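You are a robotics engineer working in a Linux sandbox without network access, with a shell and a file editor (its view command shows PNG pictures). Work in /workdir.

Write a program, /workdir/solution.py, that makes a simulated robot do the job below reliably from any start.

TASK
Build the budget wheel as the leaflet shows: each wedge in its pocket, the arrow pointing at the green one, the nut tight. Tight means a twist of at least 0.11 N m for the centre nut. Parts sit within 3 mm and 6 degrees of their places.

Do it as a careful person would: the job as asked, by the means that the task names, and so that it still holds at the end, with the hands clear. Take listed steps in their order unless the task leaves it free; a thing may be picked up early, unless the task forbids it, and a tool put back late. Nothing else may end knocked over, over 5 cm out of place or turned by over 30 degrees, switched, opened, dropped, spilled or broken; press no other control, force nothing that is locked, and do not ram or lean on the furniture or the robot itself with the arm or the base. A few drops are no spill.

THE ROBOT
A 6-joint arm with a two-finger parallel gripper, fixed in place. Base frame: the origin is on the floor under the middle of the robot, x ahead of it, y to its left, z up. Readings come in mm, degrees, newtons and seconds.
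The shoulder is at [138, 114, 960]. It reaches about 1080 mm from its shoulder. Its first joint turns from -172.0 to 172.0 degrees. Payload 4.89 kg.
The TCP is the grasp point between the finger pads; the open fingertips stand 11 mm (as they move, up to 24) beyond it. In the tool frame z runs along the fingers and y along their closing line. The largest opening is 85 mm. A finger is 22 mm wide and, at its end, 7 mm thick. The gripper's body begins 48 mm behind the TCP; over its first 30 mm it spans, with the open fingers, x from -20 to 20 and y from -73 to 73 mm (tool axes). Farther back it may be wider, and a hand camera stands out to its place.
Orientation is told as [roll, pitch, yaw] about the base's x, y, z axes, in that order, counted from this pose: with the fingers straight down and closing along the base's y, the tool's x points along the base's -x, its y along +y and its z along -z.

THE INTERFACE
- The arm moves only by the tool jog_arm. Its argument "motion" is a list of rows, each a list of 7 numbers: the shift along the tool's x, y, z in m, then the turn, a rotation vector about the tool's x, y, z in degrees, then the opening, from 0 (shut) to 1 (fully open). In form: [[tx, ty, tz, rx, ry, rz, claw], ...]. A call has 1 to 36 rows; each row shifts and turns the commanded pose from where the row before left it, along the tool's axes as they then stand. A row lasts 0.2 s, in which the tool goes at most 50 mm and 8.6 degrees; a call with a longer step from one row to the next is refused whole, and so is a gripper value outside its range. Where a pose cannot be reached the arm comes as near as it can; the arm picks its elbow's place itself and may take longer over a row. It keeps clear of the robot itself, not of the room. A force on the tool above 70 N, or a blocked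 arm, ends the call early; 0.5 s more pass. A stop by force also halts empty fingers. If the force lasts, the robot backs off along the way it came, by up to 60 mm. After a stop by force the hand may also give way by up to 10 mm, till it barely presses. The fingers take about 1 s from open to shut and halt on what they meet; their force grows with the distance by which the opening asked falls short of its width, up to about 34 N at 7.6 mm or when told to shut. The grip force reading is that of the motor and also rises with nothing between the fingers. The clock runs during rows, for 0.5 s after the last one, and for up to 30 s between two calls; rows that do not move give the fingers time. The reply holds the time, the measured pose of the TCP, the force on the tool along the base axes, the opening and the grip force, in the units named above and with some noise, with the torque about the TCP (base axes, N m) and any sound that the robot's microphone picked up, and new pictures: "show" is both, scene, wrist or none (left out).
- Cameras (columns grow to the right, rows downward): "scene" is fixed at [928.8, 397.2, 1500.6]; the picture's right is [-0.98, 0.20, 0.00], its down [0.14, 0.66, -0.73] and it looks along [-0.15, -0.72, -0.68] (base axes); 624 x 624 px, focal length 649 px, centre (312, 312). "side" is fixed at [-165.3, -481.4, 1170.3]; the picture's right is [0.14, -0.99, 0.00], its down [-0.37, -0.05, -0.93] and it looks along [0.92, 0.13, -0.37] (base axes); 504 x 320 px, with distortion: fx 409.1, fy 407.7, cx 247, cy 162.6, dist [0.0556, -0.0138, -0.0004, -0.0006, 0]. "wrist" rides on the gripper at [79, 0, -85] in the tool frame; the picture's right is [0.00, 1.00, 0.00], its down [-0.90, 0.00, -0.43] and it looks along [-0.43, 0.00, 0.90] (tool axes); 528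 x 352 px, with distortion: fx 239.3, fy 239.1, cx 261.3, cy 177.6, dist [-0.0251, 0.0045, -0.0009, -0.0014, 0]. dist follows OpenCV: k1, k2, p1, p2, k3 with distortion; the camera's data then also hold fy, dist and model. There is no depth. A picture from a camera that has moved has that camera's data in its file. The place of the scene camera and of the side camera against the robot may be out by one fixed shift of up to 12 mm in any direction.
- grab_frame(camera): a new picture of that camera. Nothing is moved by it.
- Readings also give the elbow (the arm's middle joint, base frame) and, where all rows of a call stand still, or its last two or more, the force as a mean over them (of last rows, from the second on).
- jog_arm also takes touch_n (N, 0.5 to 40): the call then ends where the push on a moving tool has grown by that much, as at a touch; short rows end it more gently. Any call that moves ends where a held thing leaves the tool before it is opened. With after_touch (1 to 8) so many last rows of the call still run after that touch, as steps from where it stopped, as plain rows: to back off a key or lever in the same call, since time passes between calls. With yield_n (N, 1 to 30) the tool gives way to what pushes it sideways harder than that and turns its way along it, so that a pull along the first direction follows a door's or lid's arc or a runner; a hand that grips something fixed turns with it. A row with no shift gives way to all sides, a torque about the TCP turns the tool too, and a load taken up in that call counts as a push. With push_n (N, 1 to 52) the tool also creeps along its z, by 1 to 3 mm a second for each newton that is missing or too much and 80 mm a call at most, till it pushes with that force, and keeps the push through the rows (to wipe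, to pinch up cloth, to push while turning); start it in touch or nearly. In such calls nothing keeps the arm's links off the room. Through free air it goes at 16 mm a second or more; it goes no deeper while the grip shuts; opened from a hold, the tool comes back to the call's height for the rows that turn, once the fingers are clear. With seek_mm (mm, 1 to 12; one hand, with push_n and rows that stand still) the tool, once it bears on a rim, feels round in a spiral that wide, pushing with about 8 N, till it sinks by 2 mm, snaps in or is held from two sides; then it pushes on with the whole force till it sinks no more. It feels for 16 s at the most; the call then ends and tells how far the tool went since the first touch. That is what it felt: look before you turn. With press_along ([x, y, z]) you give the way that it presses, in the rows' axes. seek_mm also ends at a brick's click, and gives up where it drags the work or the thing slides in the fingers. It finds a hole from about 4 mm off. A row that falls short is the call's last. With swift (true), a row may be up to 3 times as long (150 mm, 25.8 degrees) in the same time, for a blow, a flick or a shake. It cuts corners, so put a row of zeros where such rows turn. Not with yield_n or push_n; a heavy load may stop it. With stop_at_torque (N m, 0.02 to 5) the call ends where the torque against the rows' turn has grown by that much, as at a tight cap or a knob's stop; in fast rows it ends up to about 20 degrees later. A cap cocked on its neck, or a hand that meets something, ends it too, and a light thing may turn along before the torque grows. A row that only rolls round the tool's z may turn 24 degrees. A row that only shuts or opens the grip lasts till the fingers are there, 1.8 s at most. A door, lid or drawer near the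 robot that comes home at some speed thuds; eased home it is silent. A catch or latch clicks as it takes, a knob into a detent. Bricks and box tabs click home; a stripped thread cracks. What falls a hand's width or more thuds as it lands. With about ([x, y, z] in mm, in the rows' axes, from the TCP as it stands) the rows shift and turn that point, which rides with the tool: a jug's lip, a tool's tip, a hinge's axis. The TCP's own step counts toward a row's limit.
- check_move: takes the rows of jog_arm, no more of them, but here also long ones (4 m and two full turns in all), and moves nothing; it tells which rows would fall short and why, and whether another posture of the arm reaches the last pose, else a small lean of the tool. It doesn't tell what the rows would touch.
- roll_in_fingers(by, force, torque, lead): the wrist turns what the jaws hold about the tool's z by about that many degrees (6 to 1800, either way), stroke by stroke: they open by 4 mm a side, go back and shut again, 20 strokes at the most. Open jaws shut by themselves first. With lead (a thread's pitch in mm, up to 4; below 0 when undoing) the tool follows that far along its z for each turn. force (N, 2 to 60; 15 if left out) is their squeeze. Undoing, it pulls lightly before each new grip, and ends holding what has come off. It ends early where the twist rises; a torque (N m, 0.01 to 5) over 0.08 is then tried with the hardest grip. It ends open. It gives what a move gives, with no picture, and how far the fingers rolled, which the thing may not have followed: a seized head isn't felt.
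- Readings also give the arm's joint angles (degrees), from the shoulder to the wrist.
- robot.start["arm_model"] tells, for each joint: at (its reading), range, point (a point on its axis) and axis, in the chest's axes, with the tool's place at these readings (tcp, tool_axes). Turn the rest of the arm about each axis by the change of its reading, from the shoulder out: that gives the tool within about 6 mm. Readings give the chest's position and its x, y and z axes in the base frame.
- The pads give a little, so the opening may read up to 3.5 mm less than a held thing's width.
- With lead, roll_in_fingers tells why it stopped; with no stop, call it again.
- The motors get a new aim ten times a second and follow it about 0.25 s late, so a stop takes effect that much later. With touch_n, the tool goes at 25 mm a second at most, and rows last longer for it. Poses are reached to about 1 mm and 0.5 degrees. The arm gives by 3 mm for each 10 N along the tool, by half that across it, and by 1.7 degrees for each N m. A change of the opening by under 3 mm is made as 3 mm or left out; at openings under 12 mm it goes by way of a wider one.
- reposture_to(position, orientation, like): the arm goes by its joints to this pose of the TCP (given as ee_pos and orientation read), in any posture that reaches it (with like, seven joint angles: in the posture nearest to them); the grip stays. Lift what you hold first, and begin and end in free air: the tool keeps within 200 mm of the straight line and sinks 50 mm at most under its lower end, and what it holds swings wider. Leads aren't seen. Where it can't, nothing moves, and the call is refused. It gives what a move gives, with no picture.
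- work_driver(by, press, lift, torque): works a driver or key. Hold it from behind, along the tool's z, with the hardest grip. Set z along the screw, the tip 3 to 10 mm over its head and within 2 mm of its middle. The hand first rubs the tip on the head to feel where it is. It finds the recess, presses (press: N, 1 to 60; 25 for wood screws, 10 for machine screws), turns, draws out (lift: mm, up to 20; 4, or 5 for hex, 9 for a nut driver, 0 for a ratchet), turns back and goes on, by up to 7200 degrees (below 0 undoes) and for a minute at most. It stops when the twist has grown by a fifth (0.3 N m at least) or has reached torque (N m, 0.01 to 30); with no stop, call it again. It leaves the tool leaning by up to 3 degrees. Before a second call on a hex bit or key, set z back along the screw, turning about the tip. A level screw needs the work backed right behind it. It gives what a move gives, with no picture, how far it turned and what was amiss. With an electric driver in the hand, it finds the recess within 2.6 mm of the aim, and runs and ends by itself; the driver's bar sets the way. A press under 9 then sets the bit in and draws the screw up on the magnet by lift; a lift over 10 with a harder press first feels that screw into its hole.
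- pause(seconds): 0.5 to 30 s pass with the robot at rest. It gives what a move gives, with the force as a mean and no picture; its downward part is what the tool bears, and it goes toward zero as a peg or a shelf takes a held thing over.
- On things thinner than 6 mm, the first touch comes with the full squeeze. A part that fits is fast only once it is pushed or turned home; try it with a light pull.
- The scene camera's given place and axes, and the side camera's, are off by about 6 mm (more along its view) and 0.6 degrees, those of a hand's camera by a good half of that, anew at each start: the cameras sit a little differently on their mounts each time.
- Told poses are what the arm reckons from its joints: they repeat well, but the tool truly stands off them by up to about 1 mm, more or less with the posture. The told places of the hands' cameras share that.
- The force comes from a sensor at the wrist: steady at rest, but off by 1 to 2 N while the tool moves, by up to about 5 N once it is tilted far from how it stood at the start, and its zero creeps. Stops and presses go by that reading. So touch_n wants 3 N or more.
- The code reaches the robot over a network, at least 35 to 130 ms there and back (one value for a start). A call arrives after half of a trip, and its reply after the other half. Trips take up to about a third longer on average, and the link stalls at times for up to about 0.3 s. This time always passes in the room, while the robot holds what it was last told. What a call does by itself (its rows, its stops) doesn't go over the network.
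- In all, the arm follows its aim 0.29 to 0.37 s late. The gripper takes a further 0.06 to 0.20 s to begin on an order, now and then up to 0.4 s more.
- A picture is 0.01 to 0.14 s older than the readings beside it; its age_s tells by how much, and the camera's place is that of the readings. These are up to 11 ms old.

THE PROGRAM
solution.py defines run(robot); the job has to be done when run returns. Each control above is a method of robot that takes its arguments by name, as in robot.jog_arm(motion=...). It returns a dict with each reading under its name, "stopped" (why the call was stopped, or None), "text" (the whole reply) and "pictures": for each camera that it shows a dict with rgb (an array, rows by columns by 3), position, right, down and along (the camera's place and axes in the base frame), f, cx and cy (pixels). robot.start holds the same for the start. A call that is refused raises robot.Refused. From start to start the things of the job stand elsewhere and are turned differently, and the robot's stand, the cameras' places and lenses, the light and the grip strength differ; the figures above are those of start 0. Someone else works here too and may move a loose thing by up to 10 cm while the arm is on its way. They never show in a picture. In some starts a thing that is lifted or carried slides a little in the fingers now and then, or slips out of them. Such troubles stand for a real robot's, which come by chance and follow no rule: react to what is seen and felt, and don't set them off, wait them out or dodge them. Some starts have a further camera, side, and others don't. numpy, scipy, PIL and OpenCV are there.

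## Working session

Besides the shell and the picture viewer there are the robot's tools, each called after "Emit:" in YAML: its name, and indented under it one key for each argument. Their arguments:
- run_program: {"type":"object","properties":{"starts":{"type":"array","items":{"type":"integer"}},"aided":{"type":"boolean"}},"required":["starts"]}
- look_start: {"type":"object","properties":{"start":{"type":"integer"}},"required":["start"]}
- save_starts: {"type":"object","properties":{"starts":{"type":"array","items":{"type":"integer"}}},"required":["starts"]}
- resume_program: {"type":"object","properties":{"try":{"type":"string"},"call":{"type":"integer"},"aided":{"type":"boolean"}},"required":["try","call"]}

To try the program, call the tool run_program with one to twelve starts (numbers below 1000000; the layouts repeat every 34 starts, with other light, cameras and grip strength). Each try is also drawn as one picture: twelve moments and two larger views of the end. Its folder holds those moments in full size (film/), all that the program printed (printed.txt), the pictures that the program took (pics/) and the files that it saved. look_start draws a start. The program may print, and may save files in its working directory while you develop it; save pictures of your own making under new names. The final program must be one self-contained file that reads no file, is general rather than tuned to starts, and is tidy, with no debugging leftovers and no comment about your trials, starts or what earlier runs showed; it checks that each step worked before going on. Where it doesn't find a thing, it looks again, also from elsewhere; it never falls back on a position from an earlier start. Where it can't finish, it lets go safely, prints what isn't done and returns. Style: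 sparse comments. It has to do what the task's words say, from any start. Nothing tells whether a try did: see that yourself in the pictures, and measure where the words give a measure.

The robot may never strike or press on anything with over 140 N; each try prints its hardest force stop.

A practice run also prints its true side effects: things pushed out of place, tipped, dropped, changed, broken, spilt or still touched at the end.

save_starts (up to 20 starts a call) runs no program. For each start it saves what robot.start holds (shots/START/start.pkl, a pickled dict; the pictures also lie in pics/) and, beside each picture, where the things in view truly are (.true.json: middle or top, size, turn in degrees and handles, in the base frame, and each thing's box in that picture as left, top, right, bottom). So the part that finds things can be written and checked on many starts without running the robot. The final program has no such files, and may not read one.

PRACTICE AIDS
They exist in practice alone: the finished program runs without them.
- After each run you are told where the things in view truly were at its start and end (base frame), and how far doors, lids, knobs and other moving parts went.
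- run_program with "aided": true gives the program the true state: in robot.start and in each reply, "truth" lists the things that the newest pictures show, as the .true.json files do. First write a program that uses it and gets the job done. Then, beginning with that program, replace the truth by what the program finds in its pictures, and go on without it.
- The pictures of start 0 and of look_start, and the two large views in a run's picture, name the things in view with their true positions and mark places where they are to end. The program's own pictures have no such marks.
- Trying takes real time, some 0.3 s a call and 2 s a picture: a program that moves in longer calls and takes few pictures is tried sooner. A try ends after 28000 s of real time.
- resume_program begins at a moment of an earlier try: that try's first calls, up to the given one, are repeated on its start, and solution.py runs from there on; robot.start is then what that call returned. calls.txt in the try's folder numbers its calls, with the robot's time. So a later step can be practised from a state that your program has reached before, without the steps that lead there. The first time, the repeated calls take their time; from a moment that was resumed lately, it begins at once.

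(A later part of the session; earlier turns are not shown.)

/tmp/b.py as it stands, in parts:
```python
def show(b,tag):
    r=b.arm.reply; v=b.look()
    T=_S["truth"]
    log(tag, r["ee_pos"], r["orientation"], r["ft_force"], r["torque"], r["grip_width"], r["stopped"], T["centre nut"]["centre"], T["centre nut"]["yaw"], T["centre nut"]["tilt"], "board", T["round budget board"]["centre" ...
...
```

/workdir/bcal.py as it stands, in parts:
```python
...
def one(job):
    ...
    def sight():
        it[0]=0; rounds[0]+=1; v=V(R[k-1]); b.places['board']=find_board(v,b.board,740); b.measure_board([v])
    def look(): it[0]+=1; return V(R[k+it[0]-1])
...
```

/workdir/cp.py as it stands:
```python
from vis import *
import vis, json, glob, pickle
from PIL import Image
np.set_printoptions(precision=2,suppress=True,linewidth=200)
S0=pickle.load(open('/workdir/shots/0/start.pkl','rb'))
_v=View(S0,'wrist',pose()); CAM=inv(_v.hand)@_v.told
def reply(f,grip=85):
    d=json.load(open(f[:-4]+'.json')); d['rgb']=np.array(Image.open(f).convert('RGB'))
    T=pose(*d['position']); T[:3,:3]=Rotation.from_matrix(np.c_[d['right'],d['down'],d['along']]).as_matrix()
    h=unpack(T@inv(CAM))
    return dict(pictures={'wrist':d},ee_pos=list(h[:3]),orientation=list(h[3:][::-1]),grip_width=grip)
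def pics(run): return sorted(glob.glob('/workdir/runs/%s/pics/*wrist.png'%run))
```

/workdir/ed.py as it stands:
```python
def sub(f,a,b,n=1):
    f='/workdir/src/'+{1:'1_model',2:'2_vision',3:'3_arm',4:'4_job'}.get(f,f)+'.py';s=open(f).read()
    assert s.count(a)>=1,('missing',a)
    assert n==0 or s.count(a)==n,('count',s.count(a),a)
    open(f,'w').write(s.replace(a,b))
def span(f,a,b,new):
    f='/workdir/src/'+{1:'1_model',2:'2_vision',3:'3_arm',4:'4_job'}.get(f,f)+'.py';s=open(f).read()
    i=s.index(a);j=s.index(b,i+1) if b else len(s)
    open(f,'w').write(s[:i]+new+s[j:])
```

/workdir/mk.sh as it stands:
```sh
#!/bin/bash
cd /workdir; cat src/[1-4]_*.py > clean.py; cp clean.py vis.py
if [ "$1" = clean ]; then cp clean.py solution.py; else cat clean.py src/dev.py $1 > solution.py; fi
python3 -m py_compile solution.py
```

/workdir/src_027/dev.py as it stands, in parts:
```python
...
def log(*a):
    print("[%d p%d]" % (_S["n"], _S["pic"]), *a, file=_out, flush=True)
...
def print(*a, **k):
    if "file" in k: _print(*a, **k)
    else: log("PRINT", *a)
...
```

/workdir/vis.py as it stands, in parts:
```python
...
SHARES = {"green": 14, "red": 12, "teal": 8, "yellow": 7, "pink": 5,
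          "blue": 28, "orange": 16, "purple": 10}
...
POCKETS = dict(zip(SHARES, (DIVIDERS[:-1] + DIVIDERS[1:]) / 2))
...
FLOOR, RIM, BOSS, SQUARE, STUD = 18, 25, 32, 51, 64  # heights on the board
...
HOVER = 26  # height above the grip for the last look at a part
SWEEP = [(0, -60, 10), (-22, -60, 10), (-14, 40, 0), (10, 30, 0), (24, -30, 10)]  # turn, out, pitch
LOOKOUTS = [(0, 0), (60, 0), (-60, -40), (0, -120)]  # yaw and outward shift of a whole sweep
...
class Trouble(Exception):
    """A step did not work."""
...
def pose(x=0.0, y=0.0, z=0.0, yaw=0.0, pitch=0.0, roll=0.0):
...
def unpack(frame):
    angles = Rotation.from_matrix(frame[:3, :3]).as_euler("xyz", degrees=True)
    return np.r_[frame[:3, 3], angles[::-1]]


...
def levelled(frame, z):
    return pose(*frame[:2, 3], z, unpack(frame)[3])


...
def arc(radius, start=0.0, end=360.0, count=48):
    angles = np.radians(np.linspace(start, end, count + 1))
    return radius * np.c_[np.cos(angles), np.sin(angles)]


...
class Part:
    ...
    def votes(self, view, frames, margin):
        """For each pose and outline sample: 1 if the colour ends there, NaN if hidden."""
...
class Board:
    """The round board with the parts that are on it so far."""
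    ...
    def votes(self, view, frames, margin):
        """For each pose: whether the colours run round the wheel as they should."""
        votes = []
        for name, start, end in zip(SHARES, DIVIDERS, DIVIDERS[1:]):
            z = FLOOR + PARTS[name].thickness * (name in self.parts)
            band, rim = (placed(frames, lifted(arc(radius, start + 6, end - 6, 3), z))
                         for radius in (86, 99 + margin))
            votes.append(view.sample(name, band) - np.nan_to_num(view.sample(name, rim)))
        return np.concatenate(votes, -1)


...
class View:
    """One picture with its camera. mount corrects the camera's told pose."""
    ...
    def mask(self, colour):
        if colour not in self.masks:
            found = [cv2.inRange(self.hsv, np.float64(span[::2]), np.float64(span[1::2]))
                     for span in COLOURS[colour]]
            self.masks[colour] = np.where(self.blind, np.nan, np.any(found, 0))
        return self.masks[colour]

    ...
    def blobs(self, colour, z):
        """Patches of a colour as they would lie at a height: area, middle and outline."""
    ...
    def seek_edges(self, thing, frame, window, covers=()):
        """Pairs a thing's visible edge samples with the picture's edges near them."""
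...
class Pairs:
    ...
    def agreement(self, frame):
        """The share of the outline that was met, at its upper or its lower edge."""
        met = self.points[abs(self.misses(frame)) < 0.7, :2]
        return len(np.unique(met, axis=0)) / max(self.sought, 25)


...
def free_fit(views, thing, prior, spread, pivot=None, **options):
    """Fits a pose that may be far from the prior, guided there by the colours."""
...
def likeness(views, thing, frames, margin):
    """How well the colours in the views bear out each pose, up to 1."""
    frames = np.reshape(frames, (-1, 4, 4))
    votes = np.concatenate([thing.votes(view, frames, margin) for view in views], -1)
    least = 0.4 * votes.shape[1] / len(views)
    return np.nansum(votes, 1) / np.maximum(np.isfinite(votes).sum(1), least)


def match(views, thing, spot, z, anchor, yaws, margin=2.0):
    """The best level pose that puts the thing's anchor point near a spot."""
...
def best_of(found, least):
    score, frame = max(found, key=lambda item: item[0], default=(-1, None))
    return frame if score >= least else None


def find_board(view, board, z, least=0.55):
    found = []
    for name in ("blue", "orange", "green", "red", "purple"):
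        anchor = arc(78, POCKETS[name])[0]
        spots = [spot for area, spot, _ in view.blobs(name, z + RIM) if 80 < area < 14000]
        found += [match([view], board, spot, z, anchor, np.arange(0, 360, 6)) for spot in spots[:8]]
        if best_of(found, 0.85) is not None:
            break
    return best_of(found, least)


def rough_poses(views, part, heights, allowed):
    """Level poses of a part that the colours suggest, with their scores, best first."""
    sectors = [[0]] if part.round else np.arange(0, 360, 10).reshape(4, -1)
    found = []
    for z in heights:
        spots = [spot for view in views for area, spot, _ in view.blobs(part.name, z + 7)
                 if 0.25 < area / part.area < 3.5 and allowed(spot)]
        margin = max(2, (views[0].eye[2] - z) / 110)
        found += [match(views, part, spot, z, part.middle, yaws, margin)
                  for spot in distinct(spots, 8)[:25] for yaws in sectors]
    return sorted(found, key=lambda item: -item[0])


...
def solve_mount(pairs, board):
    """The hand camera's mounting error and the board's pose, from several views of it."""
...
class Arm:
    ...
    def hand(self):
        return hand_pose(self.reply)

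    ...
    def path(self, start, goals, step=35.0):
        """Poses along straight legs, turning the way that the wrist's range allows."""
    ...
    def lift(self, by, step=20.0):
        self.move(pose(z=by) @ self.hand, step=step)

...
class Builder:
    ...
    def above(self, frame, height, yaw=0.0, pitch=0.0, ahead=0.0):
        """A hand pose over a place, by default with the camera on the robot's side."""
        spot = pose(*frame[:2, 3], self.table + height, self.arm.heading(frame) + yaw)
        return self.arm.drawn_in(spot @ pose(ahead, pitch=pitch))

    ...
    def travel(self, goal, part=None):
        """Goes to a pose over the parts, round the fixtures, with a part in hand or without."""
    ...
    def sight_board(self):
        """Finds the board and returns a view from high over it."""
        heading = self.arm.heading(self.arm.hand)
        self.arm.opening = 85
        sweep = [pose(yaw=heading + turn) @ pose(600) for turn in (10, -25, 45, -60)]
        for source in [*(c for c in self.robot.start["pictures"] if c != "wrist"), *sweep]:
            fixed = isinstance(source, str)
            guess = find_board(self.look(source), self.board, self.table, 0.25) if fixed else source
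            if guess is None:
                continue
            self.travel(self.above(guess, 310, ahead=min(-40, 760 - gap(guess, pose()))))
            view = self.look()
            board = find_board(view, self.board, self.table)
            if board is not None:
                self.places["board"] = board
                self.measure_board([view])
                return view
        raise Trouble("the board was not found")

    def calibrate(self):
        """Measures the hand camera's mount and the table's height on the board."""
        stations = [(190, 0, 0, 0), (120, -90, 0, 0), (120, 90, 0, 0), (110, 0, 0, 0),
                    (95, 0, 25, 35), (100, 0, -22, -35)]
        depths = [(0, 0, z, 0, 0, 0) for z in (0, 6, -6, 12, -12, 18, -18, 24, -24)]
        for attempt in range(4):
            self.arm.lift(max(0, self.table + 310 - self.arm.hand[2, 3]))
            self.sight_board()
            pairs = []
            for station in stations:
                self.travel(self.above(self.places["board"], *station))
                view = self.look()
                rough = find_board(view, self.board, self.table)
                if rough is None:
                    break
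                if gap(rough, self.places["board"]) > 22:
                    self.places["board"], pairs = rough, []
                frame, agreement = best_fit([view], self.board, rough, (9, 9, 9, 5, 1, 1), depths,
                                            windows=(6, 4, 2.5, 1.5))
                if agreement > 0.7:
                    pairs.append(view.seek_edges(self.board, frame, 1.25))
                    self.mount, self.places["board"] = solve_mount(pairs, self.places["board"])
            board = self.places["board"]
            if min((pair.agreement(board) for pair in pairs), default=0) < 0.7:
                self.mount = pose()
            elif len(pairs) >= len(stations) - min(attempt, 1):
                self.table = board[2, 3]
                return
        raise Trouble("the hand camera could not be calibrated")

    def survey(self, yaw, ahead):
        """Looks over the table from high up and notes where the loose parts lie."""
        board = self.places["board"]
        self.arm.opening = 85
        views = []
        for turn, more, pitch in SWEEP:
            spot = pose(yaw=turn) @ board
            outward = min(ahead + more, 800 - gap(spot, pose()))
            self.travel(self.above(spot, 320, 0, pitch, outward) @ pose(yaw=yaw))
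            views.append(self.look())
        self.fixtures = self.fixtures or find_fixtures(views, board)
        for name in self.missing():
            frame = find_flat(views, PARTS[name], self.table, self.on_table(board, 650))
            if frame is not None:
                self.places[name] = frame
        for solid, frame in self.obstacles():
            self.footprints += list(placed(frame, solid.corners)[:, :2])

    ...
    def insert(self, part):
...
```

```bash
cd /workdir && cat > /tmp/d.py <<'EOF'
import sys; sys.path.insert(0,'/workdir')
from bcal import *
runs=[d.split('/')[-1] for d in sorted(glob.glob('runs/02[07]_*')+glob.glob('runs/01[78]_*'))]
N=[0]
class Done(Exception): pass
def wrapf(name,show):
    f=getattr(vis,name)
    def g(*a,**k):
        if name=='find_board':
            N[0]+=1
            if N[0]>8: raise Done
        r=f(*a,**k); print('  ',name,show(r,*a)); return r
    setattr(vis,name,g)
wrapf('find_board',lambda r,*a: None if r is None else unpack(r)[:4])
wrapf('best_fit',lambda r,*a: (unpack(r[0]),round(r[1],2)))
wrapf('solve_mount',lambda r,pairs,b: (unpack(r[0]),unpack(r[1])[:4],[round(p.agreement(r[1]),2) for p in pairs]))
for i,r in enumerate(runs):
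    if r in sys.argv[1:]:
        N[0]=0; print(r)
        try: one((r,i))
        except Done: pass
EOF
./py /tmp/d.py 017_start23 018_start33 020_start7010 020_start60331 027_start279794 | sed 's/array//g; s/np.float64//' | tr -s ' '
```

```text
017_start23
 best_fit (([ 666.33, -262.73, 739.95, -146.67, 0. , -0.02]), (0.47))
 find_board [ 663.36 -264.13 740. -145.62]
 best_fit (([ 666.33, -262.73, 739.95, -146.67, 0. , -0.02]), (0.47))
 find_board [ 663.36 -264.13 740. -145.62]
 find_board [ 663.56 -260.24 740. -147.05]
 best_fit (([ 663.68, -264.01, 747.22, -145.6 , 0.89, 2.02]), (0.5))
 find_board [ 654.47 -247.85 740. -148.67]
 best_fit (([ 656.04, -248.62, 742.57, -147.9 , 1.73, -2.78]), (0.34))
 find_board [ 668.58 -248.82 740. -148.82]
 best_fit (([ 671.96, -251.69, 727.66, -147.31, -0.74, 2.63]), (0.53))
 find_board None
 best_fit (([ 666.33, -262.73, 739.95, -146.67, 0. , -0.02]), (0.47))
 find_board [ 663.36 -264.13 740. -145.62]
 best_fit (([ 666.33, -262.73, 739.95, -146.67, 0. , -0.02]), (0.47))
 find_board [ 663.36 -264.13 740. -145.62]
018_start33
 best_fit (([ 668.92, -349.8 , 736.22, -42.4 , 0.02, 0. ]), (0.19))
 find_board [ 667.65 -349.29 740. -40.04]
 best_fit (([ 668.92, -349.8 , 736.22, -42.4 , 0.02, 0. ]), (0.19))
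 find_board [ 667.65 -349.29 740. -40.04]
 find_board [ 667.72 -350.38 740. -40.37]
 best_fit (([ 671.16, -352.73, 728.33, -39.52, 0.74, 0.35]), (0.92))
 solve_mount (([ 0.08, 0.67, -1.99, -0.15, -0.31, -0.79]), ([ 672.85, -356.34, 731.66, -39.63]), [0.98])
 find_board [ 674.9 -355.98 740. -40.37]
 best_fit (([ 672.83, -358.44, 731.14, -39.6 , -0.04, -0.01]), (0.96))
 solve_mount (([-1.18, -0.08, -0.6 , -0.16, -0.36, -0.77]), ([ 671.85, -357.41, 729.67, -39.62]), [0.97, 0.96])
 find_board [ 665.85 -361.97 740. -40.16]
 best_fit (([ 667.99, -362.15, 743.98, -39.74, 0.18, -0.02]), (0.52))
 find_board [ 664.01 -357.14 740. -40.61]
 best_fit (([ 665.63, -354.92, 738.79, -39.76, 1.23, -1.19]), (0.5))
 find_board [ 668.54 -354.33 740. -40.54]
 best_fit (([ 668.45, -354.42, 730.81, -39.71, -0.07, 0.59]), (0.97))
 solve_mount (([ 0.77, 4.6 , -10.23, 0.77, -0.88, -0.77]), ([ 671.88, -357.49, 740.42, -40.66]), [0.97, 0.97, 0.97])
 find_board [ 673.38 -358.35 740. -40.83]
 best_fit (([ 671.73, -357.31, 740.51, -40.71, -0.14, -0.06]), (0.91))
 solve_mount (([ 0.66, 4.8 , -9.94, 0.77, -0.87, -0.69]), ([ 671.8 , -357.48, 740.2 , -40.67]), [0.97, 0.96, 0.97, 0.89])
 best_fit (([ 671.5 , -357.22, 740.21, -40.64, -0.01, -0.01]), (0.88))
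020_start60331
 best_fit (([ 660.24, -313.52, 738.4 , -137.81, 0.01, -0.05]), (0.4))
 find_board [ 660.92 -314.51 740. -136.54]
 best_fit (([ 660.24, -313.52, 738.4 , -137.81, 0.01, -0.05]), (0.4))
 find_board [ 660.92 -314.51 740. -136.54]
 find_board [ 660.16 -311.93 740. -136.94]
 best_fit (([ 663.46, -317.21, 727.2 , -135.9 , 0.73, -0.11]), (0.96))
 solve_mount (([ 0.14, 1.01, -2.35, -0.31, -0.65, -0.03]), ([ 661.38, -319.85, 729.78, -135.89]), [0.97])
 find_board [ 671.21 -299.93 740. -137.06]
 best_fit (([ 673.29, -302.83, 744.53, -136.52, -2.04, -1.89]), (0.5))
 find_board [ 669.72 -328.2 740. -136.69]
 best_fit (([ 673.62, -329. , 729.6 , -135.79, 0.19, 0. ]), (0.96))
 solve_mount (([ 0.14, 1.11, -2.39, -0.29, -0.62, 0.17]), ([ 673.1 , -329.44, 729.46, -135.81]), [0.96])
 find_board [ 655.39 -312. 740. -137.67]
 best_fit (([ 656.08, -313.82, 740.56, -136.29, 0.62, -2.51]), (0.45))
 find_board [ 658.03 -317.25 740. -136.46]
 best_fit (([ 658.02, -317.1 , 733.72, -135.79, -0.28, -0.05]), (0.95))
 solve_mount (([ 0.06, -0.09, -1.75, 0. , -0.33, 0.07]), ([ 657.98, -315.8 , 733.02, -136.06]), [0.95])
 find_board [1113.22 -93.85 740. -132.03]
 best_fit (([1114.09, -95.34, 744.44, -134.58, 1.43, 0.29]), (0.44))
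 best_fit (([ 660.24, -313.52, 738.4 , -137.81, 0.01, -0.05]), (0.4))
020_start7010
 best_fit (([ 630.39, -522.9 , 738.2 , -130.38, 0.03, -0.02]), (0.85))
 find_board [ 629.59 -522.54 740. -129.68]
 best_fit (([ 630.63, -523.81, 735.65, -129.72, 0.32, -0.04]), (0.96))
 solve_mount (([ 0.05, 0.18, -0.46, -0.12, -0.26, -0.07]), ([ 629.79, -524.91, 736.23, -129.72]), [0.96])
 find_board [ 566.5 -494.92 740. -130.82]
 best_fit (([ 564.31, -495.18, 735.97, -130.61, -0.19, 0.03]), (0.93))
 solve_mount (([ 0.04, 0.38, -0.87, -0.15, -0.31, 0.12]), ([ 564.74, -494.58, 736.2 , -130.63]), [0.93])
 find_board [ 562.58 -468.33 740. -130.65]
 best_fit (([ 563.94, -467.19, 735.99, -130.64, -0.19, 0.04]), (0.98))
 solve_mount (([-0.01, 0.34, -0.87, -0.11, -0.24, -0.06]), ([ 564.28, -466.62, 736.27, -130.65]), [0.98])
 find_board [ 570.27 -479.4 740. -130.72]
 best_fit (([ 571.26, -480.94, 736.26, -130.69, 0.02, 0.07]), (0.98))
 solve_mount (([-6.19, -8.15, -4.13, -0.01, -0.31, -0.03]), ([ 560.66, -477.23, 735.48, -130.81]), [0.98, 0.98])
 find_board [ 560.3 -475.94 740. -130.99]
 best_fit (([ 559.69, -475.9 , 735.7 , -130.86, 0.25, 0.09]), (0.98))
 solve_mount (([-5.4 , -6.47, -7.63, 0.35, -0.53, -0.01]), ([ 560.67, -477.18, 739.31, -131.24]), [0.98, 0.98, 0.98])
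 find_board [ 561.23 -477.43 740. -130.96]
 best_fit (([ 560.96, -477.24, 739.71, -131.24, -0.21, 0.04]), (0.9))
 solve_mount (([-5.43, -6.38, -7.94, 0.55, -0.55, -0.01]), ([ 560.68, -477.23, 739.73, -131.44]), [0.98, 0.98, 0.98, 0.88])
 best_fit (([ 618.66, -521.32, 740.14, -130.52, -0. , 0. ]), (0.89))
 find_board [ 618.9 -521.44 740. -130.45]
 best_fit (([ 618.92, -521.31, 740.01, -130.46, 0.05, -0.06]), (0.96))
 solve_mount (([-0.17, 0.14, -0.9 , -0.13, -0.29, -0.11]), ([ 629.44, -525.1 , 736.65, -129.73]), [0.96])
 find_board [ 566.09 -494.49 740. -130.82]
 best_fit (([ 564.19, -494.83, 736.46, -130.61, -0.21, -0.01]), (0.93))
 solve_mount (([ 0.02, 0.39, -0.87, -0.15, -0.31, 0.13]), ([ 564.76, -494.56, 736.19, -130.63]), [0.93])
027_start279794
 best_fit (([ 525.73, -395.56, 739.28, -144.83, 0.03, -0.02]), (0.48))
 find_board [ 525.36 -398.03 740. -143.02]
 best_fit (([ 525.73, -395.56, 739.28, -144.83, 0.03, -0.02]), (0.48))
 find_board [ 525.36 -398.03 740. -143.02]
 find_board [ 521.89 -393.66 740. -145.25]
 best_fit (([ 522.87, -395.7 , 741.36, -142.84, 3.78, -3.01]), (0.42))
 find_board None
 best_fit (([ 525.73, -395.56, 739.28, -144.83, 0.03, -0.02]), (0.48))
 find_board [ 525.36 -398.03 740. -143.02]
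 best_fit (([ 525.73, -395.56, 739.28, -144.83, 0.03, -0.02]), (0.48))
 find_board [ 525.36 -398.03 740. -143.02]
 find_board [ 521.89 -393.66 740. -145.25]
 best_fit (([ 522.87, -395.7 , 741.36, -142.84, 3.78, -3.01]), (0.42))
 find_board None
 best_fit (([ 525.73, -395.56, 739.28, -144.83, 0.03, -0.02]), (0.48))
```

```bash
cd /workdir && ./py - <<'EOF'
from ed import *
span(4,'''        stations = [(190''','''    def survey(''','''        for attempt in range(4):
            self.arm.lift(max(0, self.table + 310 - self.arm.hand[2, 3]))
            self.sight_board()
            pairs = []
            for station in STATIONS:
                self.travel(self.above(self.places["board"], *station) @ pose(yaw=8 * attempt))
                view = self.look()
                rough = find_board(view, self.board, self.table, spread=16)
                if rough is None:
                    continue
                frame, agreement = free_fit([view], self.board, rough, (9, 9, 12, 5, 1, 1))
                if agreement > 0.7:
                    self.places["board"] = levelled(frame, self.table)
                    pairs.append(view.seek_edges(self.board, frame, 1.25))
            if len(pairs) >= len(STATIONS) - (attempt > 0):
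                mount, board = solve_mount(pairs, self.places["board"])
                if min(pair.agreement(board) for pair in pairs) > 0.7:
                    self.mount, self.places["board"], self.table = mount, board, board[2, 3]
                    return
        raise Trouble("the hand camera could not be calibrated")

''')
sub(1,'''SWEEP = [''','''STATIONS = [(190, 0, 0, 0), (120, -90, 0, 0), (120, 90, 0, 0), (110, 0, 0, 0), (95, 0, 25, 35),
            (100, 0, -22, -35)]  # height, yaw, pitch and outward shift for the calibration
SWEEP = [''')
span(2,'def find_board(','def rough_poses','''def find_board(view, board, z, least=0.55, spread=0):
    """The board's rough pose; its height may seem off by about the spread."""
    found = []
    for name in ("blue", "orange", "green", "red", "purple"):
        anchor, yaws = arc(78, POCKETS[name])[0], np.arange(0, 360, 6)
        for height in {z - spread, z, z + spread}:
            spots = [spot for area, spot, _ in view.blobs(name, height + RIM) if 80 < area < 14000]
            found += [match([view], board, spot, height, anchor, yaws) for spot in spots[:8]]
        if best_of(found, 0.8) is not None:
            break
    return best_of(found, least)


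''')
sub(1,'''        votes = []
        for name, start, end in zip(SHARES''','''        votes, radii = [], 86 + max(0, 4 - margin) * np.c_[[1, -1, 1, -1, 1, -1]]
        for name, start, end in zip(SHARES''')
sub(1,'''arc(radius, start + 6, end - 6, 3), z))
                         for radius in (86, 99 + margin))''','''arc(radius, start + 6, end - 6, 5), z))
                         for radius in (radii, 99 + margin))''')
sub(4,'''            board = find_board(view, self.board, self.table)
            if board is not None:
                self.places["board"] = board
''','''            board = find_board(view, self.board, self.table, spread=16)
            if board is not None:
                self.places["board"] = levelled(board, self.table)
''')
s=open('bcal.py').read().replace("b.places['board']=find_board(v,b.board,740)","b.places['board']=levelled(find_board(v,b.board,740,spread=16),740)").replace('Pool(4)','Pool(2)')
open('bcal.py','w').write(s)
EOF
./mk.sh; OMP_NUM_THREADS=1 OPENBLAS_NUM_THREADS=1 timeout 570 ./py bcal.py | tr -s ' '
```

```text
017_start18 ok 1 table 739.9 mount [-0.4 3.7 -0.8 -0.2 0.4 -0.4] own [ 0.1 3.2 3.7 -0.2 0.1 -0.2]
017_start19 ok 1 table 739.5 mount [ 0.1 -6.3 2. 0.9 -0.7 -0.4] own [ 1.4 -3. 4.3 0.3 -0.3 -0.2]
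017_start20 ok 1 table 740.0 mount [ 0.4 5.2 -1.8 1. -0.8 -0.7] own [ 1.2 3.1 -4.7 -0.2 0.1 -0.1]
017_start22 ok 2 table 739.8 mount [-10.3 10.4 1.5 -0.2 0.4 -0.2] own [-2.1 0.2 4.3 -0.5 0.2 -0.3]
017_start23 ok 1 table 740.3 mount [ 2.5 -0.7 -17.5 -0.7 0.9 0.3] own [ 0.1 -1.4 -5.8 -0.4 0.1 0.3]
017_start24 ok 1 table 739.7 mount [ 1.6 2.4 1.2 -0. -0.7 -0.4] own [-1.6 -2.9 -0.6 0.2 -0.1 -0.3]
017_start25 ok 1 table 739.4 mount [-5. -6.2 26.6 -0. -0.5 -0.8] own [-0.6 0.6 8.7 -0.1 0. -0.1]
017_start26 ok 1 table 740.1 mount [ 1.4 -1.5 -2.5 0.6 0.3 0.6] own [ 1.4 -0.3 -4.4 0.1 0.1 0.1]
017_start27 ok 1 table 738.6 mount [ 5.2 -0.5 8.3 -0. 1.1 -0.3] own [-1.9 -5.9 -1.1 -0.2 -0.1 -0.4]
017_start28 ok 1 table 739.2 mount [ 2.4 -0.3 15.9 -0.2 -0.7 0.3] own [-0.6 0.8 4.3 0.1 -0.1 0. ]
018_start10 ok 1 table 740.6 mount [ 7.5 4.7 4.4 -0.2 0.4 -0.2] own [ 3.1 1.8 -1.1 -0.1 0.3 -0.2]
018_start11 ok 1 table 739.9 mount [-1.2 -5.7 -8.6 0.5 0. 0.4] own [-1.1 -0.3 0. 0.2 -0.1 0.1]
018_start17 ok 1 table 739.8 mount [ -0.1 -11. -2.3 -0.4 -0.7 0.8] own [-0.1 -6.9 3. -0. 0.1 0.2]
018_start25 ok 1 table 739.2 mount [-8. 12.8 2. -0.1 -0.7 -0.4] own [-0.6 0.5 8.8 -0.1 0. -0.2]
018_start29 ok 1 table 739.6 mount [-0.4 1.2 10.7 1.9 0. -0.5] own [ 2.4 -2.8 -0.3 0.4 -0.2 0.1]
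018_start30 FAIL 4 table 740.0 mount [0. 0. 0. 0. 0. 0.] own [-5.7 -3.7 2.8 -0.3 0.3 0.4]
018_start31 ok 1 table 739.9 mount [ 1.7 -6.3 -6.8 -1.1 -0.8 0.4] own [-0.8 -3.7 0.5 -0.6 0.1 0.2]
018_start32 ok 1 table 740.2 mount [-3.2 -0.9 -2. 0.2 1.6 -0.4] own [ 1.2 0.5 -5.8 -0.4 0.7 -0.3]
018_start33 ok 1 table 740.2 mount [ 0.6 4.8 -9.9 0.8 -0.9 -0.7] own [-1.2 0.4 -5.2 0.2 0.1 -0.2]
018_start7 FAIL 4 table 740.0 mount [0. 0. 0. 0. 0. 0.] own [-1.5 4. 2.9 -0.3 0.3 -0.7]
020_start11236 ok 1 table 739.6 mount [ 0.6 -6.3 -11.4 0.3 -0.2 0.4] own [-0.8 -1.6 -1.6 0.5 -0. 0.1]
020_start20417 ok 1 table 739.9 mount [-3. -8. 20.5 -0.8 0.3 0.4] own [-1.5 -1.8 8. 0. 0.3 -0. ]
020_start31562 ok 1 table 740.2 mount [ 3.5 4. 11.6 0.2 -0.8 1.1] own [-1.9 -0.6 2.4 -0.1 -0.1 0.3]
020_start3400 ok 1 table 740.1 mount [-3.4 -2.1 1.5 1.3 -0.3 1. ] own [-1.3 -1.1 1.1 0.2 -0. -0. ]
020_start45879 ok 1 table 739.7 mount [-0.3 -2.8 10.9 -0.2 0.1 0.3] own [ 5.1 -1.4 2.8 -0.3 -0. 0.2]
020_start5104 ok 1 table 740.0 mount [-1.9 -0.4 4.2 1. 0.4 -1. ] own [-0.5 -0.4 0.5 -0.1 0.4 -0.5]
020_start60331 ok 1 table 740.2 mount [ 8.3 12.5 -8.6 -0.5 -0.6 0.1] own [ 0.4 0.5 -0.7 0.3 0.1 -0.1]
020_start7010 FAIL 4 table 740.0 mount [0. 0. 0. 0. 0. 0.] own [ 5. 3.1 6.8 -0.5 0.4 -0.1]
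020_start77148 ok 1 table 740.2 mount [-0.1 0.2 4.2 0.3 -0.1 -0.8] own [-4.9 0.7 2.6 -0. 0. -0.4]
020_start9023 ok 1 table 740.0 mount [ 1.9 -2.3 7.2 -0.5 0.1 0.4] own [ 0.3 -2. 6. -0.6 0.1 0.3]
027_start103979 ok 1 table 740.3 mount [-5.1 -2.6 8.6 0.1 0.1 -1.2] own [ 1.2 0.2 1.8 -0. -0. -0.1]
027_start182156 ok 1 table 740.3 mount [ 3.8 -2.5 0.1 0.1 -0.2 -0.2] own [ 2.2 -1.4 4.3 -0.3 0.2 -0.1]
027_start243166 ok 1 table 740.1 mount [-2.2 -5.5 9. -0.5 0.6 0.7] own [ 1.4 -2.3 8.9 -0.2 0.2 -0.3]
027_start256620 ok 2 table 740.3 mount [ 1.2 1.7 -5.2 0.2 0.9 -0.7] own [ 2.9 -0.6 -1.1 0.2 0.1 -0.2]
027_start279794 ok 1 table 739.8 mount [ 3.1 5.9 -15.1 0. -0.2 -0.2] own [ 2.8 0.9 2.9 0.3 0.1 -0.3]
027_start323603 ok 1 table 739.8 mount [ 1.7 -6.7 -5.7 -0.4 -0.9 0.2] own [-2.9 -3.6 2.3 -0.1 -0.2 0.2]
027_start535893 ok 1 table 740.0 mount [ 4.3 -2.3 -6.2 0.1 -0.6 -0.1] own [-0.2 -3.5 -8.1 -0. -0. 0. ]
027_start597611 ok 1 table 739.5 mount [-7.5 4.7 13.1 0. -0.6 -0. ] own [-3.8 2.8 4. 0.4 -0.1 0.2]
027_start789919 ok 1 table 740.4 mount [-3.8 -1.3 0.6 0.1 -0.4 -0.9] own [ 2. -0.8 2.4 0.5 -0.2 -0.1]
027_start790465 ok 1 table 740.6 mount [-4.1 -1.5 -5.2 0.3 0.6 -0.4] own [-4. -0.3 -4. -0.2 0.1 -0.3]
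027_start950865 ok 1 table 740.3 mount [ 2. 1.7 -0.3 -0.2 0.5 0.3] own [-2.6 -2.5 -5.6 0.2 -0. -0.2]
027_start955099 ok 1 table 754.3 mount [ 4.5 4.2 -6.8 -0.1 1.1 -0.4] own [-0.4 5.3 -6.8 0.1 0.5 0.1]
```

```bash
cd /workdir && sed -i 's/if N\[0\]>8/if N[0]>9/' /tmp/d.py && ./py /tmp/d.py 027_start955099 018_start30 018_start7 017_start22 027_start256620 | sed 's/array//g; s/np.float64//' | tr -s ' ' | grep -v find_board
```

```text
017_start22
 best_fit (([ 573.88, -301.49, 738.37, -138.8 , -0.01, -0.03]), (0.81))
 best_fit (([ 574.43, -301.68, 736.32, -138.36, -0.19, -0.23]), (0.97))
 best_fit (([ 590.51, -313.94, 736.24, -138.35, -0.05, -0.25]), (0.96))
 best_fit (([ 562.54, -317.06, 736.08, -138.32, -0.19, 0.13]), (0.96))
 best_fit (([ 575.05, -301.78, 736.17, -138.33, -0.25, -0.1 ]), (0.96))
 best_fit (([ 574.67, -301.36, 741.06, -138.18, -0.4 , -0.25]), (0.96))
 best_fit (([ 573.88, -301.49, 738.37, -138.8 , -0.01, -0.03]), (0.81))
 best_fit (([ 574.43, -301.68, 736.32, -138.36, -0.19, -0.23]), (0.97))
 best_fit (([ 590.51, -313.94, 736.24, -138.35, -0.05, -0.25]), (0.96))
 best_fit (([ 562.54, -317.06, 736.08, -138.32, -0.19, 0.13]), (0.96))
018_start30
 best_fit (([ 498.77, -402.05, 738.81, -138.18, -0.05, -0.03]), (0.9))
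 best_fit (([ 499.42, -402.42, 737.23, -137.79, -0.38, -0.36]), (0.98))
 best_fit (([ 543.25, -437.93, 736.8 , -137.2 , 0.03, -0.4 ]), (0.96))
 best_fit (([ 546.92, -447.71, 737.47, -137.22, -0.14, 0.3 ]), (0.97))
 best_fit (([ 540.17, -445.06, 737.47, -137.27, -0.39, -0.14]), (0.98))
 best_fit (([ 539.61, -444.27, 738.38, -137.05, -0.18, -0.22]), (0.98))
 best_fit (([ 541.14, -446.1 , 737.22, -137.51, -0.53, -0.18]), (0.96))
 solve_mount (([ 4.33, 1.66, -2.25, 0.74, 0.14, -0.15]), ([ 544.87, -443.02, 740.45, -137.87]), [0.01, 0.96, 0.97, 0.98, 0.97, 0.96])
 best_fit (([ 498.77, -402.05, 738.81, -138.18, -0.05, -0.03]), (0.9))
 best_fit (([ 499.42, -402.42, 737.23, -137.79, -0.38, -0.36]), (0.98))
 best_fit (([ 543.25, -437.93, 736.8 , -137.2 , 0.03, -0.4 ]), (0.96))
 best_fit (([ 546.92, -447.71, 737.47, -137.22, -0.14, 0.3 ]), (0.97))
018_start7
 best_fit (([ 646.95, -367. , 738.83, -134.2 , -0.01, 0.01]), (0.91))
 best_fit (([ 647.27, -366.26, 737.24, -133.83, -0.13, 0.32]), (0.99))
 best_fit (([ 646.87, -414.67, 737.19, -133.76, -0.73, -0.05]), (0.94))
 best_fit (([ 660.13, -407.78, 736.73, -133.77, 0.41, -0.02]), (0.96))
 best_fit (([ 656.58, -417.79, 737.06, -133.82, -0.19, 0.46]), (0.99))
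 best_fit (([ 655.34, -416.31, 734.6 , -133.76, -0.04, 0.41]), (0.99))
 best_fit (([ 656.91, -418.38, 739.95, -133.91, -0.3 , 0.58]), (0.95))
 solve_mount (([ 2.47, -2.92, -5.74, 0.33, -0.03, 0.54]), ([ 653.34, -411.09, 740.22, -134.11]), [0.01, 0.94, 0.97, 0.99, 0.99, 0.93])
 best_fit (([ 646.95, -367. , 738.83, -134.2 , -0.01, 0.01]), (0.91))
 best_fit (([ 647.27, -366.26, 737.24, -133.83, -0.13, 0.32]), (0.99))
 best_fit (([ 646.87, -414.67, 737.19, -133.76, -0.73, -0.05]), (0.94))
 best_fit (([ 660.13, -407.78, 736.73, -133.77, 0.41, -0.02]), (0.96))
027_start256620
 best_fit (([ 567.76, -316.85, 737.31, -139.23, -0.04, -0.08]), (0.66))
 best_fit (([ 570.94, -317.25, 734.36, -138.39, -0.8 , -0.79]), (0.96))
 best_fit (([ 574.95, -310.3 , 734.15, -138.45, 0.64, -0.99]), (0.96))
 best_fit (([ 579.32, -319.47, 734.09, -138.38, -0.49, 0.91]), (0.96))
 best_fit (([ 572.54, -316.98, 733.88, -138.4 , -0.81, -0.63]), (0.98))
 best_fit (([ 570.96, -315.31, 735.09, -137.97, -0.87, -0.71]), (0.98))
 best_fit (([ 567.76, -316.85, 737.31, -139.23, -0.04, -0.08]), (0.66))
 best_fit (([ 570.94, -317.25, 734.36, -138.39, -0.8 , -0.79]), (0.96))
 best_fit (([ 574.95, -310.3 , 734.15, -138.45, 0.64, -0.99]), (0.96))
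 best_fit (([ 579.32, -319.47, 734.09, -138.38, -0.49, 0.91]), (0.96))
027_start955099
 best_fit (([ 574.71, -485.71, 742.13, 138.46, -0.02, 0.07]), (0.79))
 best_fit (([ 576.2 , -484.41, 745.55, 137.8 , -0.75, 0.89]), (0.97))
 best_fit (([ 582.87, -472.31, 745.78, 137.75, -0.78, -0.43]), (0.99))
 best_fit (([ 589.2 , -489.26, 745.83, 137.83, 0.56, 0.73]), (0.98))
 best_fit (([ 577.73, -483.91, 745.81, 137.8 , -0.62, 0.82]), (0.97))
 best_fit (([ 573.71, -484.81, 745.29, 137.76, -0.53, 0.72]), (0.86))
 best_fit (([ 576.21, -484.12, 745.8 , 137.82, -0.79, 0.85]), (0.98))
 solve_mount (([ 4.51, 4.16, -6.82, -0.12, 1.13, -0.45]), ([ 586.06, -480.76, 754.28, 138.35]), [0.98, 0.99, 0.97, 0.97, 0.86, 0.98])
```

```bash
cd /workdir && ./py - <<'EOF'
from cp import *
B=Board(); ims=[]
for run in ('027_start955099','017_start22','027_start256620'):
    fs=pics(run); R=[reply(f) for f in fs[:14]]
    k=next(i for i,r in enumerate(R) if i and abs(r['ee_pos'][2]-930)<6)
    worst=None
    for r in R[k:k+6]:
        v=View(r,'wrist',pose()); f=find_board(v,B,740,0,16)
        s=likeness([v],B,f,2)[0]
        print(run,np.round(r['ee_pos'][2]),np.round(r['orientation']),round(s,2),np.nanmean(B.votes(v,f[None],2).reshape(8,-1),1))
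        if worst is None or s<worst[0]: worst=(s,v)
    ims.append(worst[1].image.astype(np.uint8))
Image.fromarray(np.hstack(ims)).save('v/a.png')
EOF
```

```text
027_start955099 931.0 [ -0.  -0. -54.] 0.96 [1.   1.   1.   1.   1.   0.67 1.   1.  ]
027_start955099 861.0 [   0.    0. -143.] 0.81 [1.   1.   1.   1.   0.67 0.5  0.5  0.83]
027_start955099 861.0 [ 0.  0. 37.] 0.83 [1.   1.   1.   1.   1.   0.5  0.67 0.5 ]
027_start955099 851.0 [  0.   0. -53.] 0.79 [1.   1.   1.   1.   0.83 0.5  0.5  0.5 ]
027_start955099 1050.0 [  0.   0. -54.] 0.94 [1.  1.  1.  1.  1.  0.5 1.  1. ]
027_start955099 931.0 [ -0.   0. -54.] 0.94 [1.  1.  1.  1.  1.  0.5 1.  1. ]
017_start22 930.0 [ -0.   0. -44.] 1.0 [1. 1. 1. 1. 1. 1. 1. 1.]
017_start22 861.0 [   0.    0. -134.] 1.0 [1. 1. 1. 1. 1. 1. 1. 1.]
017_start22 861.0 [ 0.  0. 46.] 1.0 [1. 1. 1. 1. 1. 1. 1. 1.]
017_start22 851.0 [ -0.   0. -44.] 1.0 [1. 1. 1. 1. 1. 1. 1. 1.]
017_start22 835.0 [ -0.  25. -44.] 0.93 [1.   1.   1.   1.   1.   0.6  0.83 1.  ]
017_start22 841.0 [ -0. -22. -44.] 1.0 [1. 1. 1. 1. 1. 1. 1. 1.]
027_start256620 931.0 [  0.  -0. -45.] 1.0 [1. 1. 1. 1. 1. 1. 1. 1.]
027_start256620 861.0 [  -0.    0. -134.] 1.0 [1. 1. 1. 1. 1. 1. 1. 1.]
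027_start256620 861.0 [-0. -0. 46.] 1.0 [1. 1. 1. 1. 1. 1. 1. 1.]
027_start256620 850.0 [ -0.   0. -44.] 1.0 [1. 1. 1. 1. 1. 1. 1. 1.]
027_start256620 835.0 [  0.  25. -44.] 0.98 [1.   1.   1.   1.   1.   1.   0.83 1.  ]
027_start256620 842.0 [  0. -22. -44.] 0.96 [1.   1.   1.   0.67 1.   1.   1.   1.  ]
```

View /workdir/v/a.png

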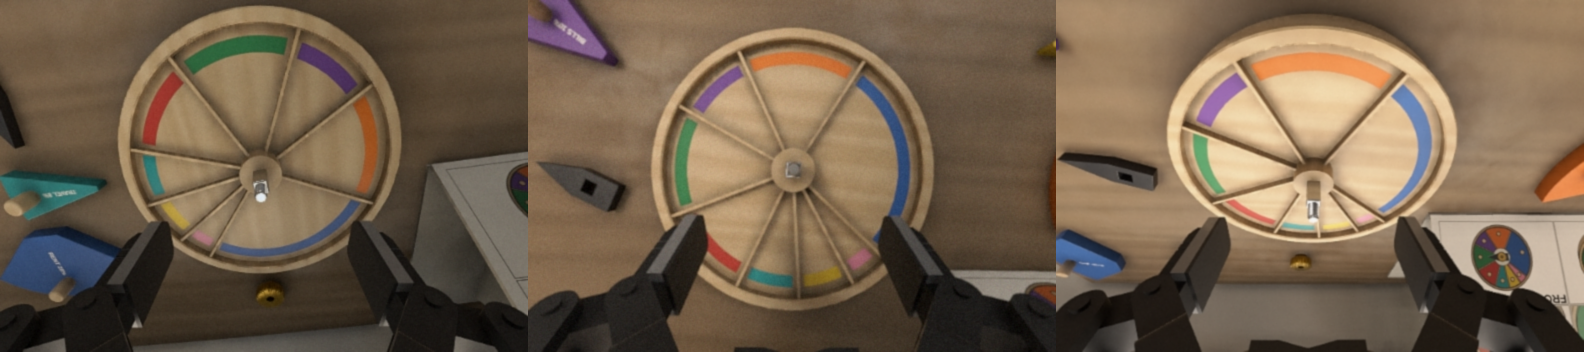

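```bash
cd /workdir && ./py - <<'EOF'
import sys
from bcal import *
runs=[d.split('/')[-1] for d in sorted(glob.glob('runs/02[07]_*')+glob.glob('runs/01[78]_*'))]
fb=vis.find_board; m=vis.match; log=[]
class Done(Exception): pass
def mm(*a,**k):
    r=m(*a,**k); log.append((a[2].round(),a[3],round(r[0],2),unpack(r[1])[:4])); return r
vis.match=mm
def g(view,*a,**k):
    log.clear(); r=fb(view,*a,**k)
    if r is None:
        for l in log: print(l)
        print({n:[(int(b[0]),b[1].round()) for b in view.blobs(n,765)[:4]] for n in SHARES}, view.wood)
        raise Done
    return r
vis.find_board=g
for i,r in enumerate(runs):
    if r in ('017_start22','027_start256620'):
        try: one((r,i))
        except Done: pass
import importlib.util
sp=importlib.util.spec_from_file_location('g27','good_027.py'); G=importlib.util.module_from_spec(sp); sp.loader.exec_module(G)
fs=pics('027_start955099'); R=[reply(f) for f in fs[:14]]
k=next(i for i,r in enumerate(R) if i and abs(r['ee_pos'][2]-930)<6)
m=G.match; G.match=mm
for z in (0,-3,-7):
    log.clear(); v=G.View(R[k+3],'wrist',pose(0,5,z)); print(G.find_board(v,G.Board(),740) is None, log)
EOF
```

```text
(array([ 486., -537.]), 756, np.float64(0.31), array([ 425.5 , -578.84,  756.  , -172.98]))
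(array([ 795., -217.]), 756, np.float64(0.2), array([ 831.42, -292.03,  756.  ,  -65.71]))
(array([ 589., -233.]), 756, np.float64(0.35), array([ 543.64, -281.3 ,  756.  , -139.13]))
(array([ 487., -641.]), 724, np.float64(0.31), array([ 433.98, -671.45,  724.  , -166.45]))
(array([ 895., -219.]), 724, np.float64(0.23), array([ 910.89, -144.98,  724.  ,   65.15]))
(array([ 624., -240.]), 724, np.float64(0.54), array([ 583.15, -313.19,  724.  , -136.41]))
(array([ 487., -589.]), 740, np.float64(0.31), array([ 428.91, -623.92,  740.  , -172.78]))
(array([ 845., -218.]), 740, np.float64(0.23), array([ 865.86, -142.34,  740.  ,   63.  ]))
(array([ 606., -237.]), 740, np.float64(0.53), array([ 569.19, -293.27,  740.  , -140.44]))
(array([ 679., -175.]), 756, np.float64(0.26), array([707.18, -89.92, 756.  , -17.32]))
(array([ 731., -222.]), 756, np.float64(0.18), array([ 740.69, -139.34,  756.  ,   -5.53]))
(array([ 512., -234.]), 756, np.float64(0.21), array([ 576.21, -289.99,  756.  , -138.72]))
(array([ 743., -163.]), 724, np.float64(0.31), array([775.46, -82.73, 724.  , -17.7 ]))
(array([ 811., -225.]), 724, np.float64(0.33), array([ 851.22, -155.45,  724.  ,  -44.48]))
(array([ 523., -241.]), 724, np.float64(0.52), array([ 583.57, -312.79,  724.  , -136.55]))
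(array([ 711., -169.]), 740, np.float64(0.26), array([746.18, -88.5 , 740.  , -19.52]))
(array([ 771., -223.]), 740, np.float64(0.26), array([ 785.33, -142.02,  740.  ,    3.24]))
(array([ 518., -238.]), 740, np.float64(0.54), array([ 568.32, -293.76,  740.  , -139.99]))
(array([ 769., -246.]), 756, np.float64(0.25), array([ 798.72, -169.68,  756.  , -100.33]))
(array([ 507., -325.]), 756, np.float64(0.35), array([ 548.89, -273.13,  756.  , -144.21]))
(array([ 861., -257.]), 724, np.float64(0.28), array([ 859.1 , -169.89,  724.  ,  -77.64]))
(array([ 515., -362.]), 724, np.float64(0.53), array([ 583.  , -313.19,  724.  , -136.46]))
(array([ 815., -252.]), 740, np.float64(0.28), array([ 814.83, -164.1 ,  740.  ,  -76.85]))
(array([ 511., -344.]), 740, np.float64(0.53), array([ 569.2 , -293.34,  740.  , -140.47]))
(array([ 828., -253.]), 756, np.float64(0.39), array([ 873.25, -174.58,  756.  , -160.12]))
(array([ 553., -347.]), 756, np.float64(0.35), array([ 550.41, -271.96,  756.  , -145.08]))
(array([ 939., -267.]), 724, np.float64(0.29), array([ 966.42, -184.92,  724.  , -165.51]))
(array([ 576., -391.]), 724, np.float64(0.53), array([ 583.55, -312.91,  724.  , -136.59]))
(array([ 883., -260.]), 740, np.float64(0.33), array([ 926.09, -182.18,  740.  , -159.31]))
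(array([ 565., -369.]), 740, np.float64(0.54), array([ 568.59, -293.65,  740.  , -140.18]))
(array([ 736., -234.]), 756, np.float64(0.34), array([ 778.83, -159.85,  756.  ,  -79.09]))
(array([ 489., -280.]), 756, np.float64(0.35), array([ 550.45, -271.9 ,  756.  , -145.06]))
(array([ 817., -241.]), 724, np.float64(0.28), array([ 859.16, -169.87,  724.  ,  -77.97]))
(array([ 492., -302.]), 724, np.float64(0.54), array([ 583.44, -312.86,  724.  , -136.66]))
(array([ 776., -238.]), 740, np.float64(0.28), array([ 816.22, -162.98,  740.  ,  -66.62]))
(array([ 491., -291.]), 740, np.float64(0.54), array([ 569.25, -293.26,  740.  , -140.54]))
{'green': [(935, array([ 815., -252.])), (405, array([ 511., -344.]))], 'red': [(1322, array([ 883., -260.])), (249, array([ 565., -369.]))], 'teal': [(588, array([ 924., -255.])), (123, array([ 609., -356.]))], 'yellow': [(764, array([ 930., -243.])), (242, array([ 634., -329.])), (231, array([ 669., -417.]))], 'pink': [(180, array([ 932., -230.])), (142, array([ 889., -231.])), (88, array([ 643., -303.]))], 'blue': [(6634, array([ 487., -589.])), (1911, array([ 845., -218.])), (898, array([ 606., -237.]))], 'orange': [(948, array([ 711., -169.])), (692, array([ 771., -223.])), (566, array([ 518., -238.]))], 'purple': [(406, array([ 776., -238.])), (300, array([ 491., -291.]))]} [0.71 0.56 0.42]
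(array([ 484., -562.]), 756, np.float64(0.31), array([ 422.97, -602.99,  756.  , -173.16]))
(array([ 789., -234.]), 756, np.float64(0.37), array([ 834.79, -320.07,  756.  ,  -70.44]))
(array([ 589., -247.]), 756, np.float64(0.27), array([ 546.65, -292.69,  756.  , -143.08]))
(array([ 485., -663.]), 724, np.float64(0.31), array([ 430.35, -694.24,  724.  , -168.96]))
(array([ 881., -238.]), 724, np.float64(0.45), array([ 900.71, -314.94,  724.  ,  -84.99]))
(array([ 621., -255.]), 724, np.float64(0.42), array([ 580.78, -330.87,  724.  , -136.04]))
(array([ 484., -613.]), 740, np.float64(0.31), array([ 426.11, -647.8 ,  740.  , -173.27]))
(array([ 835., -236.]), 740, np.float64(0.28), array([ 848.86, -313.73,  740.  ,  -83.4 ]))
(array([ 605., -251.]), 740, np.float64(0.52), array([ 568.15, -310.99,  740.  , -140.55]))
(array([ 680., -184.]), 756, np.float64(0.26), array([ 769.88, -173.55,  756.  ,  -72.61]))
(array([ 731., -237.]), 756, np.float64(0.22), array([ 796.83, -264.4 ,  756.  , -119.53]))
(array([ 512., -249.]), 756, np.float64(0.24), array([ 574.89, -305.19,  756.  , -137.92]))
(array([ 739., -173.]), 724, np.float64(0.31), array([ 783.64, -103.13,  724.  ,  -29.84]))
(array([ 805., -242.]), 724, np.float64(0.26), array([ 816.01, -162.22,  724.  ,    2.48]))
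(array([ 521., -258.]), 724, np.float64(0.44), array([ 580.77, -330.95,  724.  , -136.09]))
(array([ 710., -179.]), 740, np.float64(0.29), array([742.12, -99.07, 740.  , -20.43]))
(array([ 768., -240.]), 740, np.float64(0.27), array([ 851.35, -275.03,  740.  , -113.93]))
(array([ 516., -253.]), 740, np.float64(0.52), array([ 567.86, -311.1 ,  740.  , -140.44]))
(array([ 765., -262.]), 756, np.float64(0.23), array([ 797.2 , -187.23,  756.  , -103.91]))
(array([ 505., -343.]), 756, np.float64(0.28), array([ 548.08, -291.15,  756.  , -143.14]))
(array([ 850., -274.]), 724, np.float64(0.25), array([ 864.03, -194.05,  724.  ,  -90.54]))
(array([ 513., -379.]), 724, np.float64(0.43), array([ 580.8 , -330.86,  724.  , -136.04]))
(array([ 808., -268.]), 740, np.float64(0.27), array([ 866.82, -201.08,  740.  , -130.88]))
(array([ 509., -361.]), 740, np.float64(0.51), array([ 567.98, -311.21,  740.  , -140.22]))
(array([ 815., -268.]), 756, np.float64(0.32), array([ 864.03, -191.47,  756.  , -161.36]))
(array([ 553., -365.]), 756, np.float64(0.27), array([ 543.86, -297.69,  756.  , -139.39]))
(array([ 915., -282.]), 724, np.float64(0.26), array([ 940.36, -354.06,  724.  ,   66.1 ]))
(array([ 575., -408.]), 724, np.float64(0.44), array([ 580.72, -330.8 ,  724.  , -136.02]))
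(array([ 865., -275.]), 740, np.float64(0.23), array([ 899.7 , -351.39,  740.  ,   69.14]))
(array([ 564., -387.]), 740, np.float64(0.54), array([ 567.43, -311.24,  740.  , -140.06]))
(array([ 734., -250.]), 756, np.float64(0.35), array([ 786.02, -179.04,  756.  ,  -83.28]))
(array([ 488., -296.]), 756, np.float64(0.29), array([ 402.92, -294.24,  756.  ,   39.46]))
(array([ 810., -258.]), 724, np.float64(0.22), array([ 864.06, -193.98,  724.  ,  -84.79]))
(array([ 490., -319.]), 724, np.float64(0.43), array([ 580.27, -331.11,  724.  , -136.13]))
(array([ 772., -254.]), 740, np.float64(0.29), array([ 813.02, -181.26,  740.  ,  -78.28]))
(array([ 489., -308.]), 740, np.float64(0.51), array([ 567.9 , -311.21,  740.  , -140.4 ]))
{'green': [(831, array([ 808., -268.])), (419, array([ 509., -361.]))], 'red': [(910, array([ 865., -275.])), (279, array([ 564., -387.]))], 'teal': [(191, array([ 927., -277.])), (170, array([ 882., -266.])), (99, array([ 609., -373.]))], 'yellow': [(465, array([ 912., -262.])), (67, array([ 633., -347.]))], 'pink': [(131, array([ 915., -249.])), (129, array([ 876., -249.])), (73, array([ 642., -319.]))], 'blue': [(6631, array([ 484., -613.])), (1658, array([ 835., -236.])), (807, array([ 605., -251.]))], 'orange': [(1457, array([ 710., -179.])), (691, array([ 768., -240.])), (550, array([ 516., -253.]))], 'purple': [(352, array([ 772., -254.])), (306, array([ 489., -308.]))]} [0.69 0.57 0.44]
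False [(array([ 480., -668.]), 740, np.float64(0.31), array([ 531.03, -726.07,  740.  ,  -46.49])), (array([ 652., -530.]), 740, np.float64(0.97), array([ 588.93, -486.97,  740.  ,  138.71]))]
False [(array([ 477., -670.]), 740, np.float64(0.31), array([ 529.06, -728.61,  740.  ,  -47.06])), (array([ 653., -532.]), 740, np.float64(0.59), array([ 585.21, -486.81,  740.  ,  138.78])), (array([ 644., -420.]), 740, np.float64(0.57), array([ 585.2 , -486.32,  740.  ,  138.98])), (array([ 523., -427.]), 740, np.float64(0.59), array([ 585.35, -486.75,  740.  ,  138.47])), (array([ 788., -369.]), 740, np.float64(0.16), array([ 793.4 , -453.41,  740.  ,  100.19])), (array([ 501., -492.]), 740, np.float64(0.57), array([ 585.33, -486.35,  740.  ,  138.68])), (array([ 580., -398.]), 740, np.float64(0.55), array([ 585.4 , -486.12,  740.  ,  138.5 ])), (array([ 770., -363.]), 740, np.float64(0.23), array([ 810.28, -281.81,  740.  ,  -78.05]))]
True [(array([ 474., -673.]), 740, np.float64(0.31), array([ 526.47, -732.45,  740.  ,  -48.07])), (array([ 653., -535.]), 740, np.float64(0.37), array([ 580.46, -479.64,  740.  ,  133.1 ])), (array([ 645., -419.]), 740, np.float64(0.35), array([ 580.97, -480.35,  740.  ,  133.57])), (array([ 522., -426.]), 740, np.float64(0.34), array([ 581.73, -481.95,  740.  ,  134.54])), (array([ 792., -367.]), 740, np.float64(0.16), array([ 797.13, -450.99,  740.  ,  100.11])), (array([ 499., -492.]), 740, np.float64(0.35), array([ 580.43, -479.73,  740.  ,  133.12])), (array([ 579., -396.]), 740, np.float64(0.34), array([ 579.78, -481.82,  740.  ,  134.94])), (array([ 773., -360.]), 740, np.float64(0.23), array([ 814.13, -279.4 ,  740.  ,  -78.1 ]))]
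```

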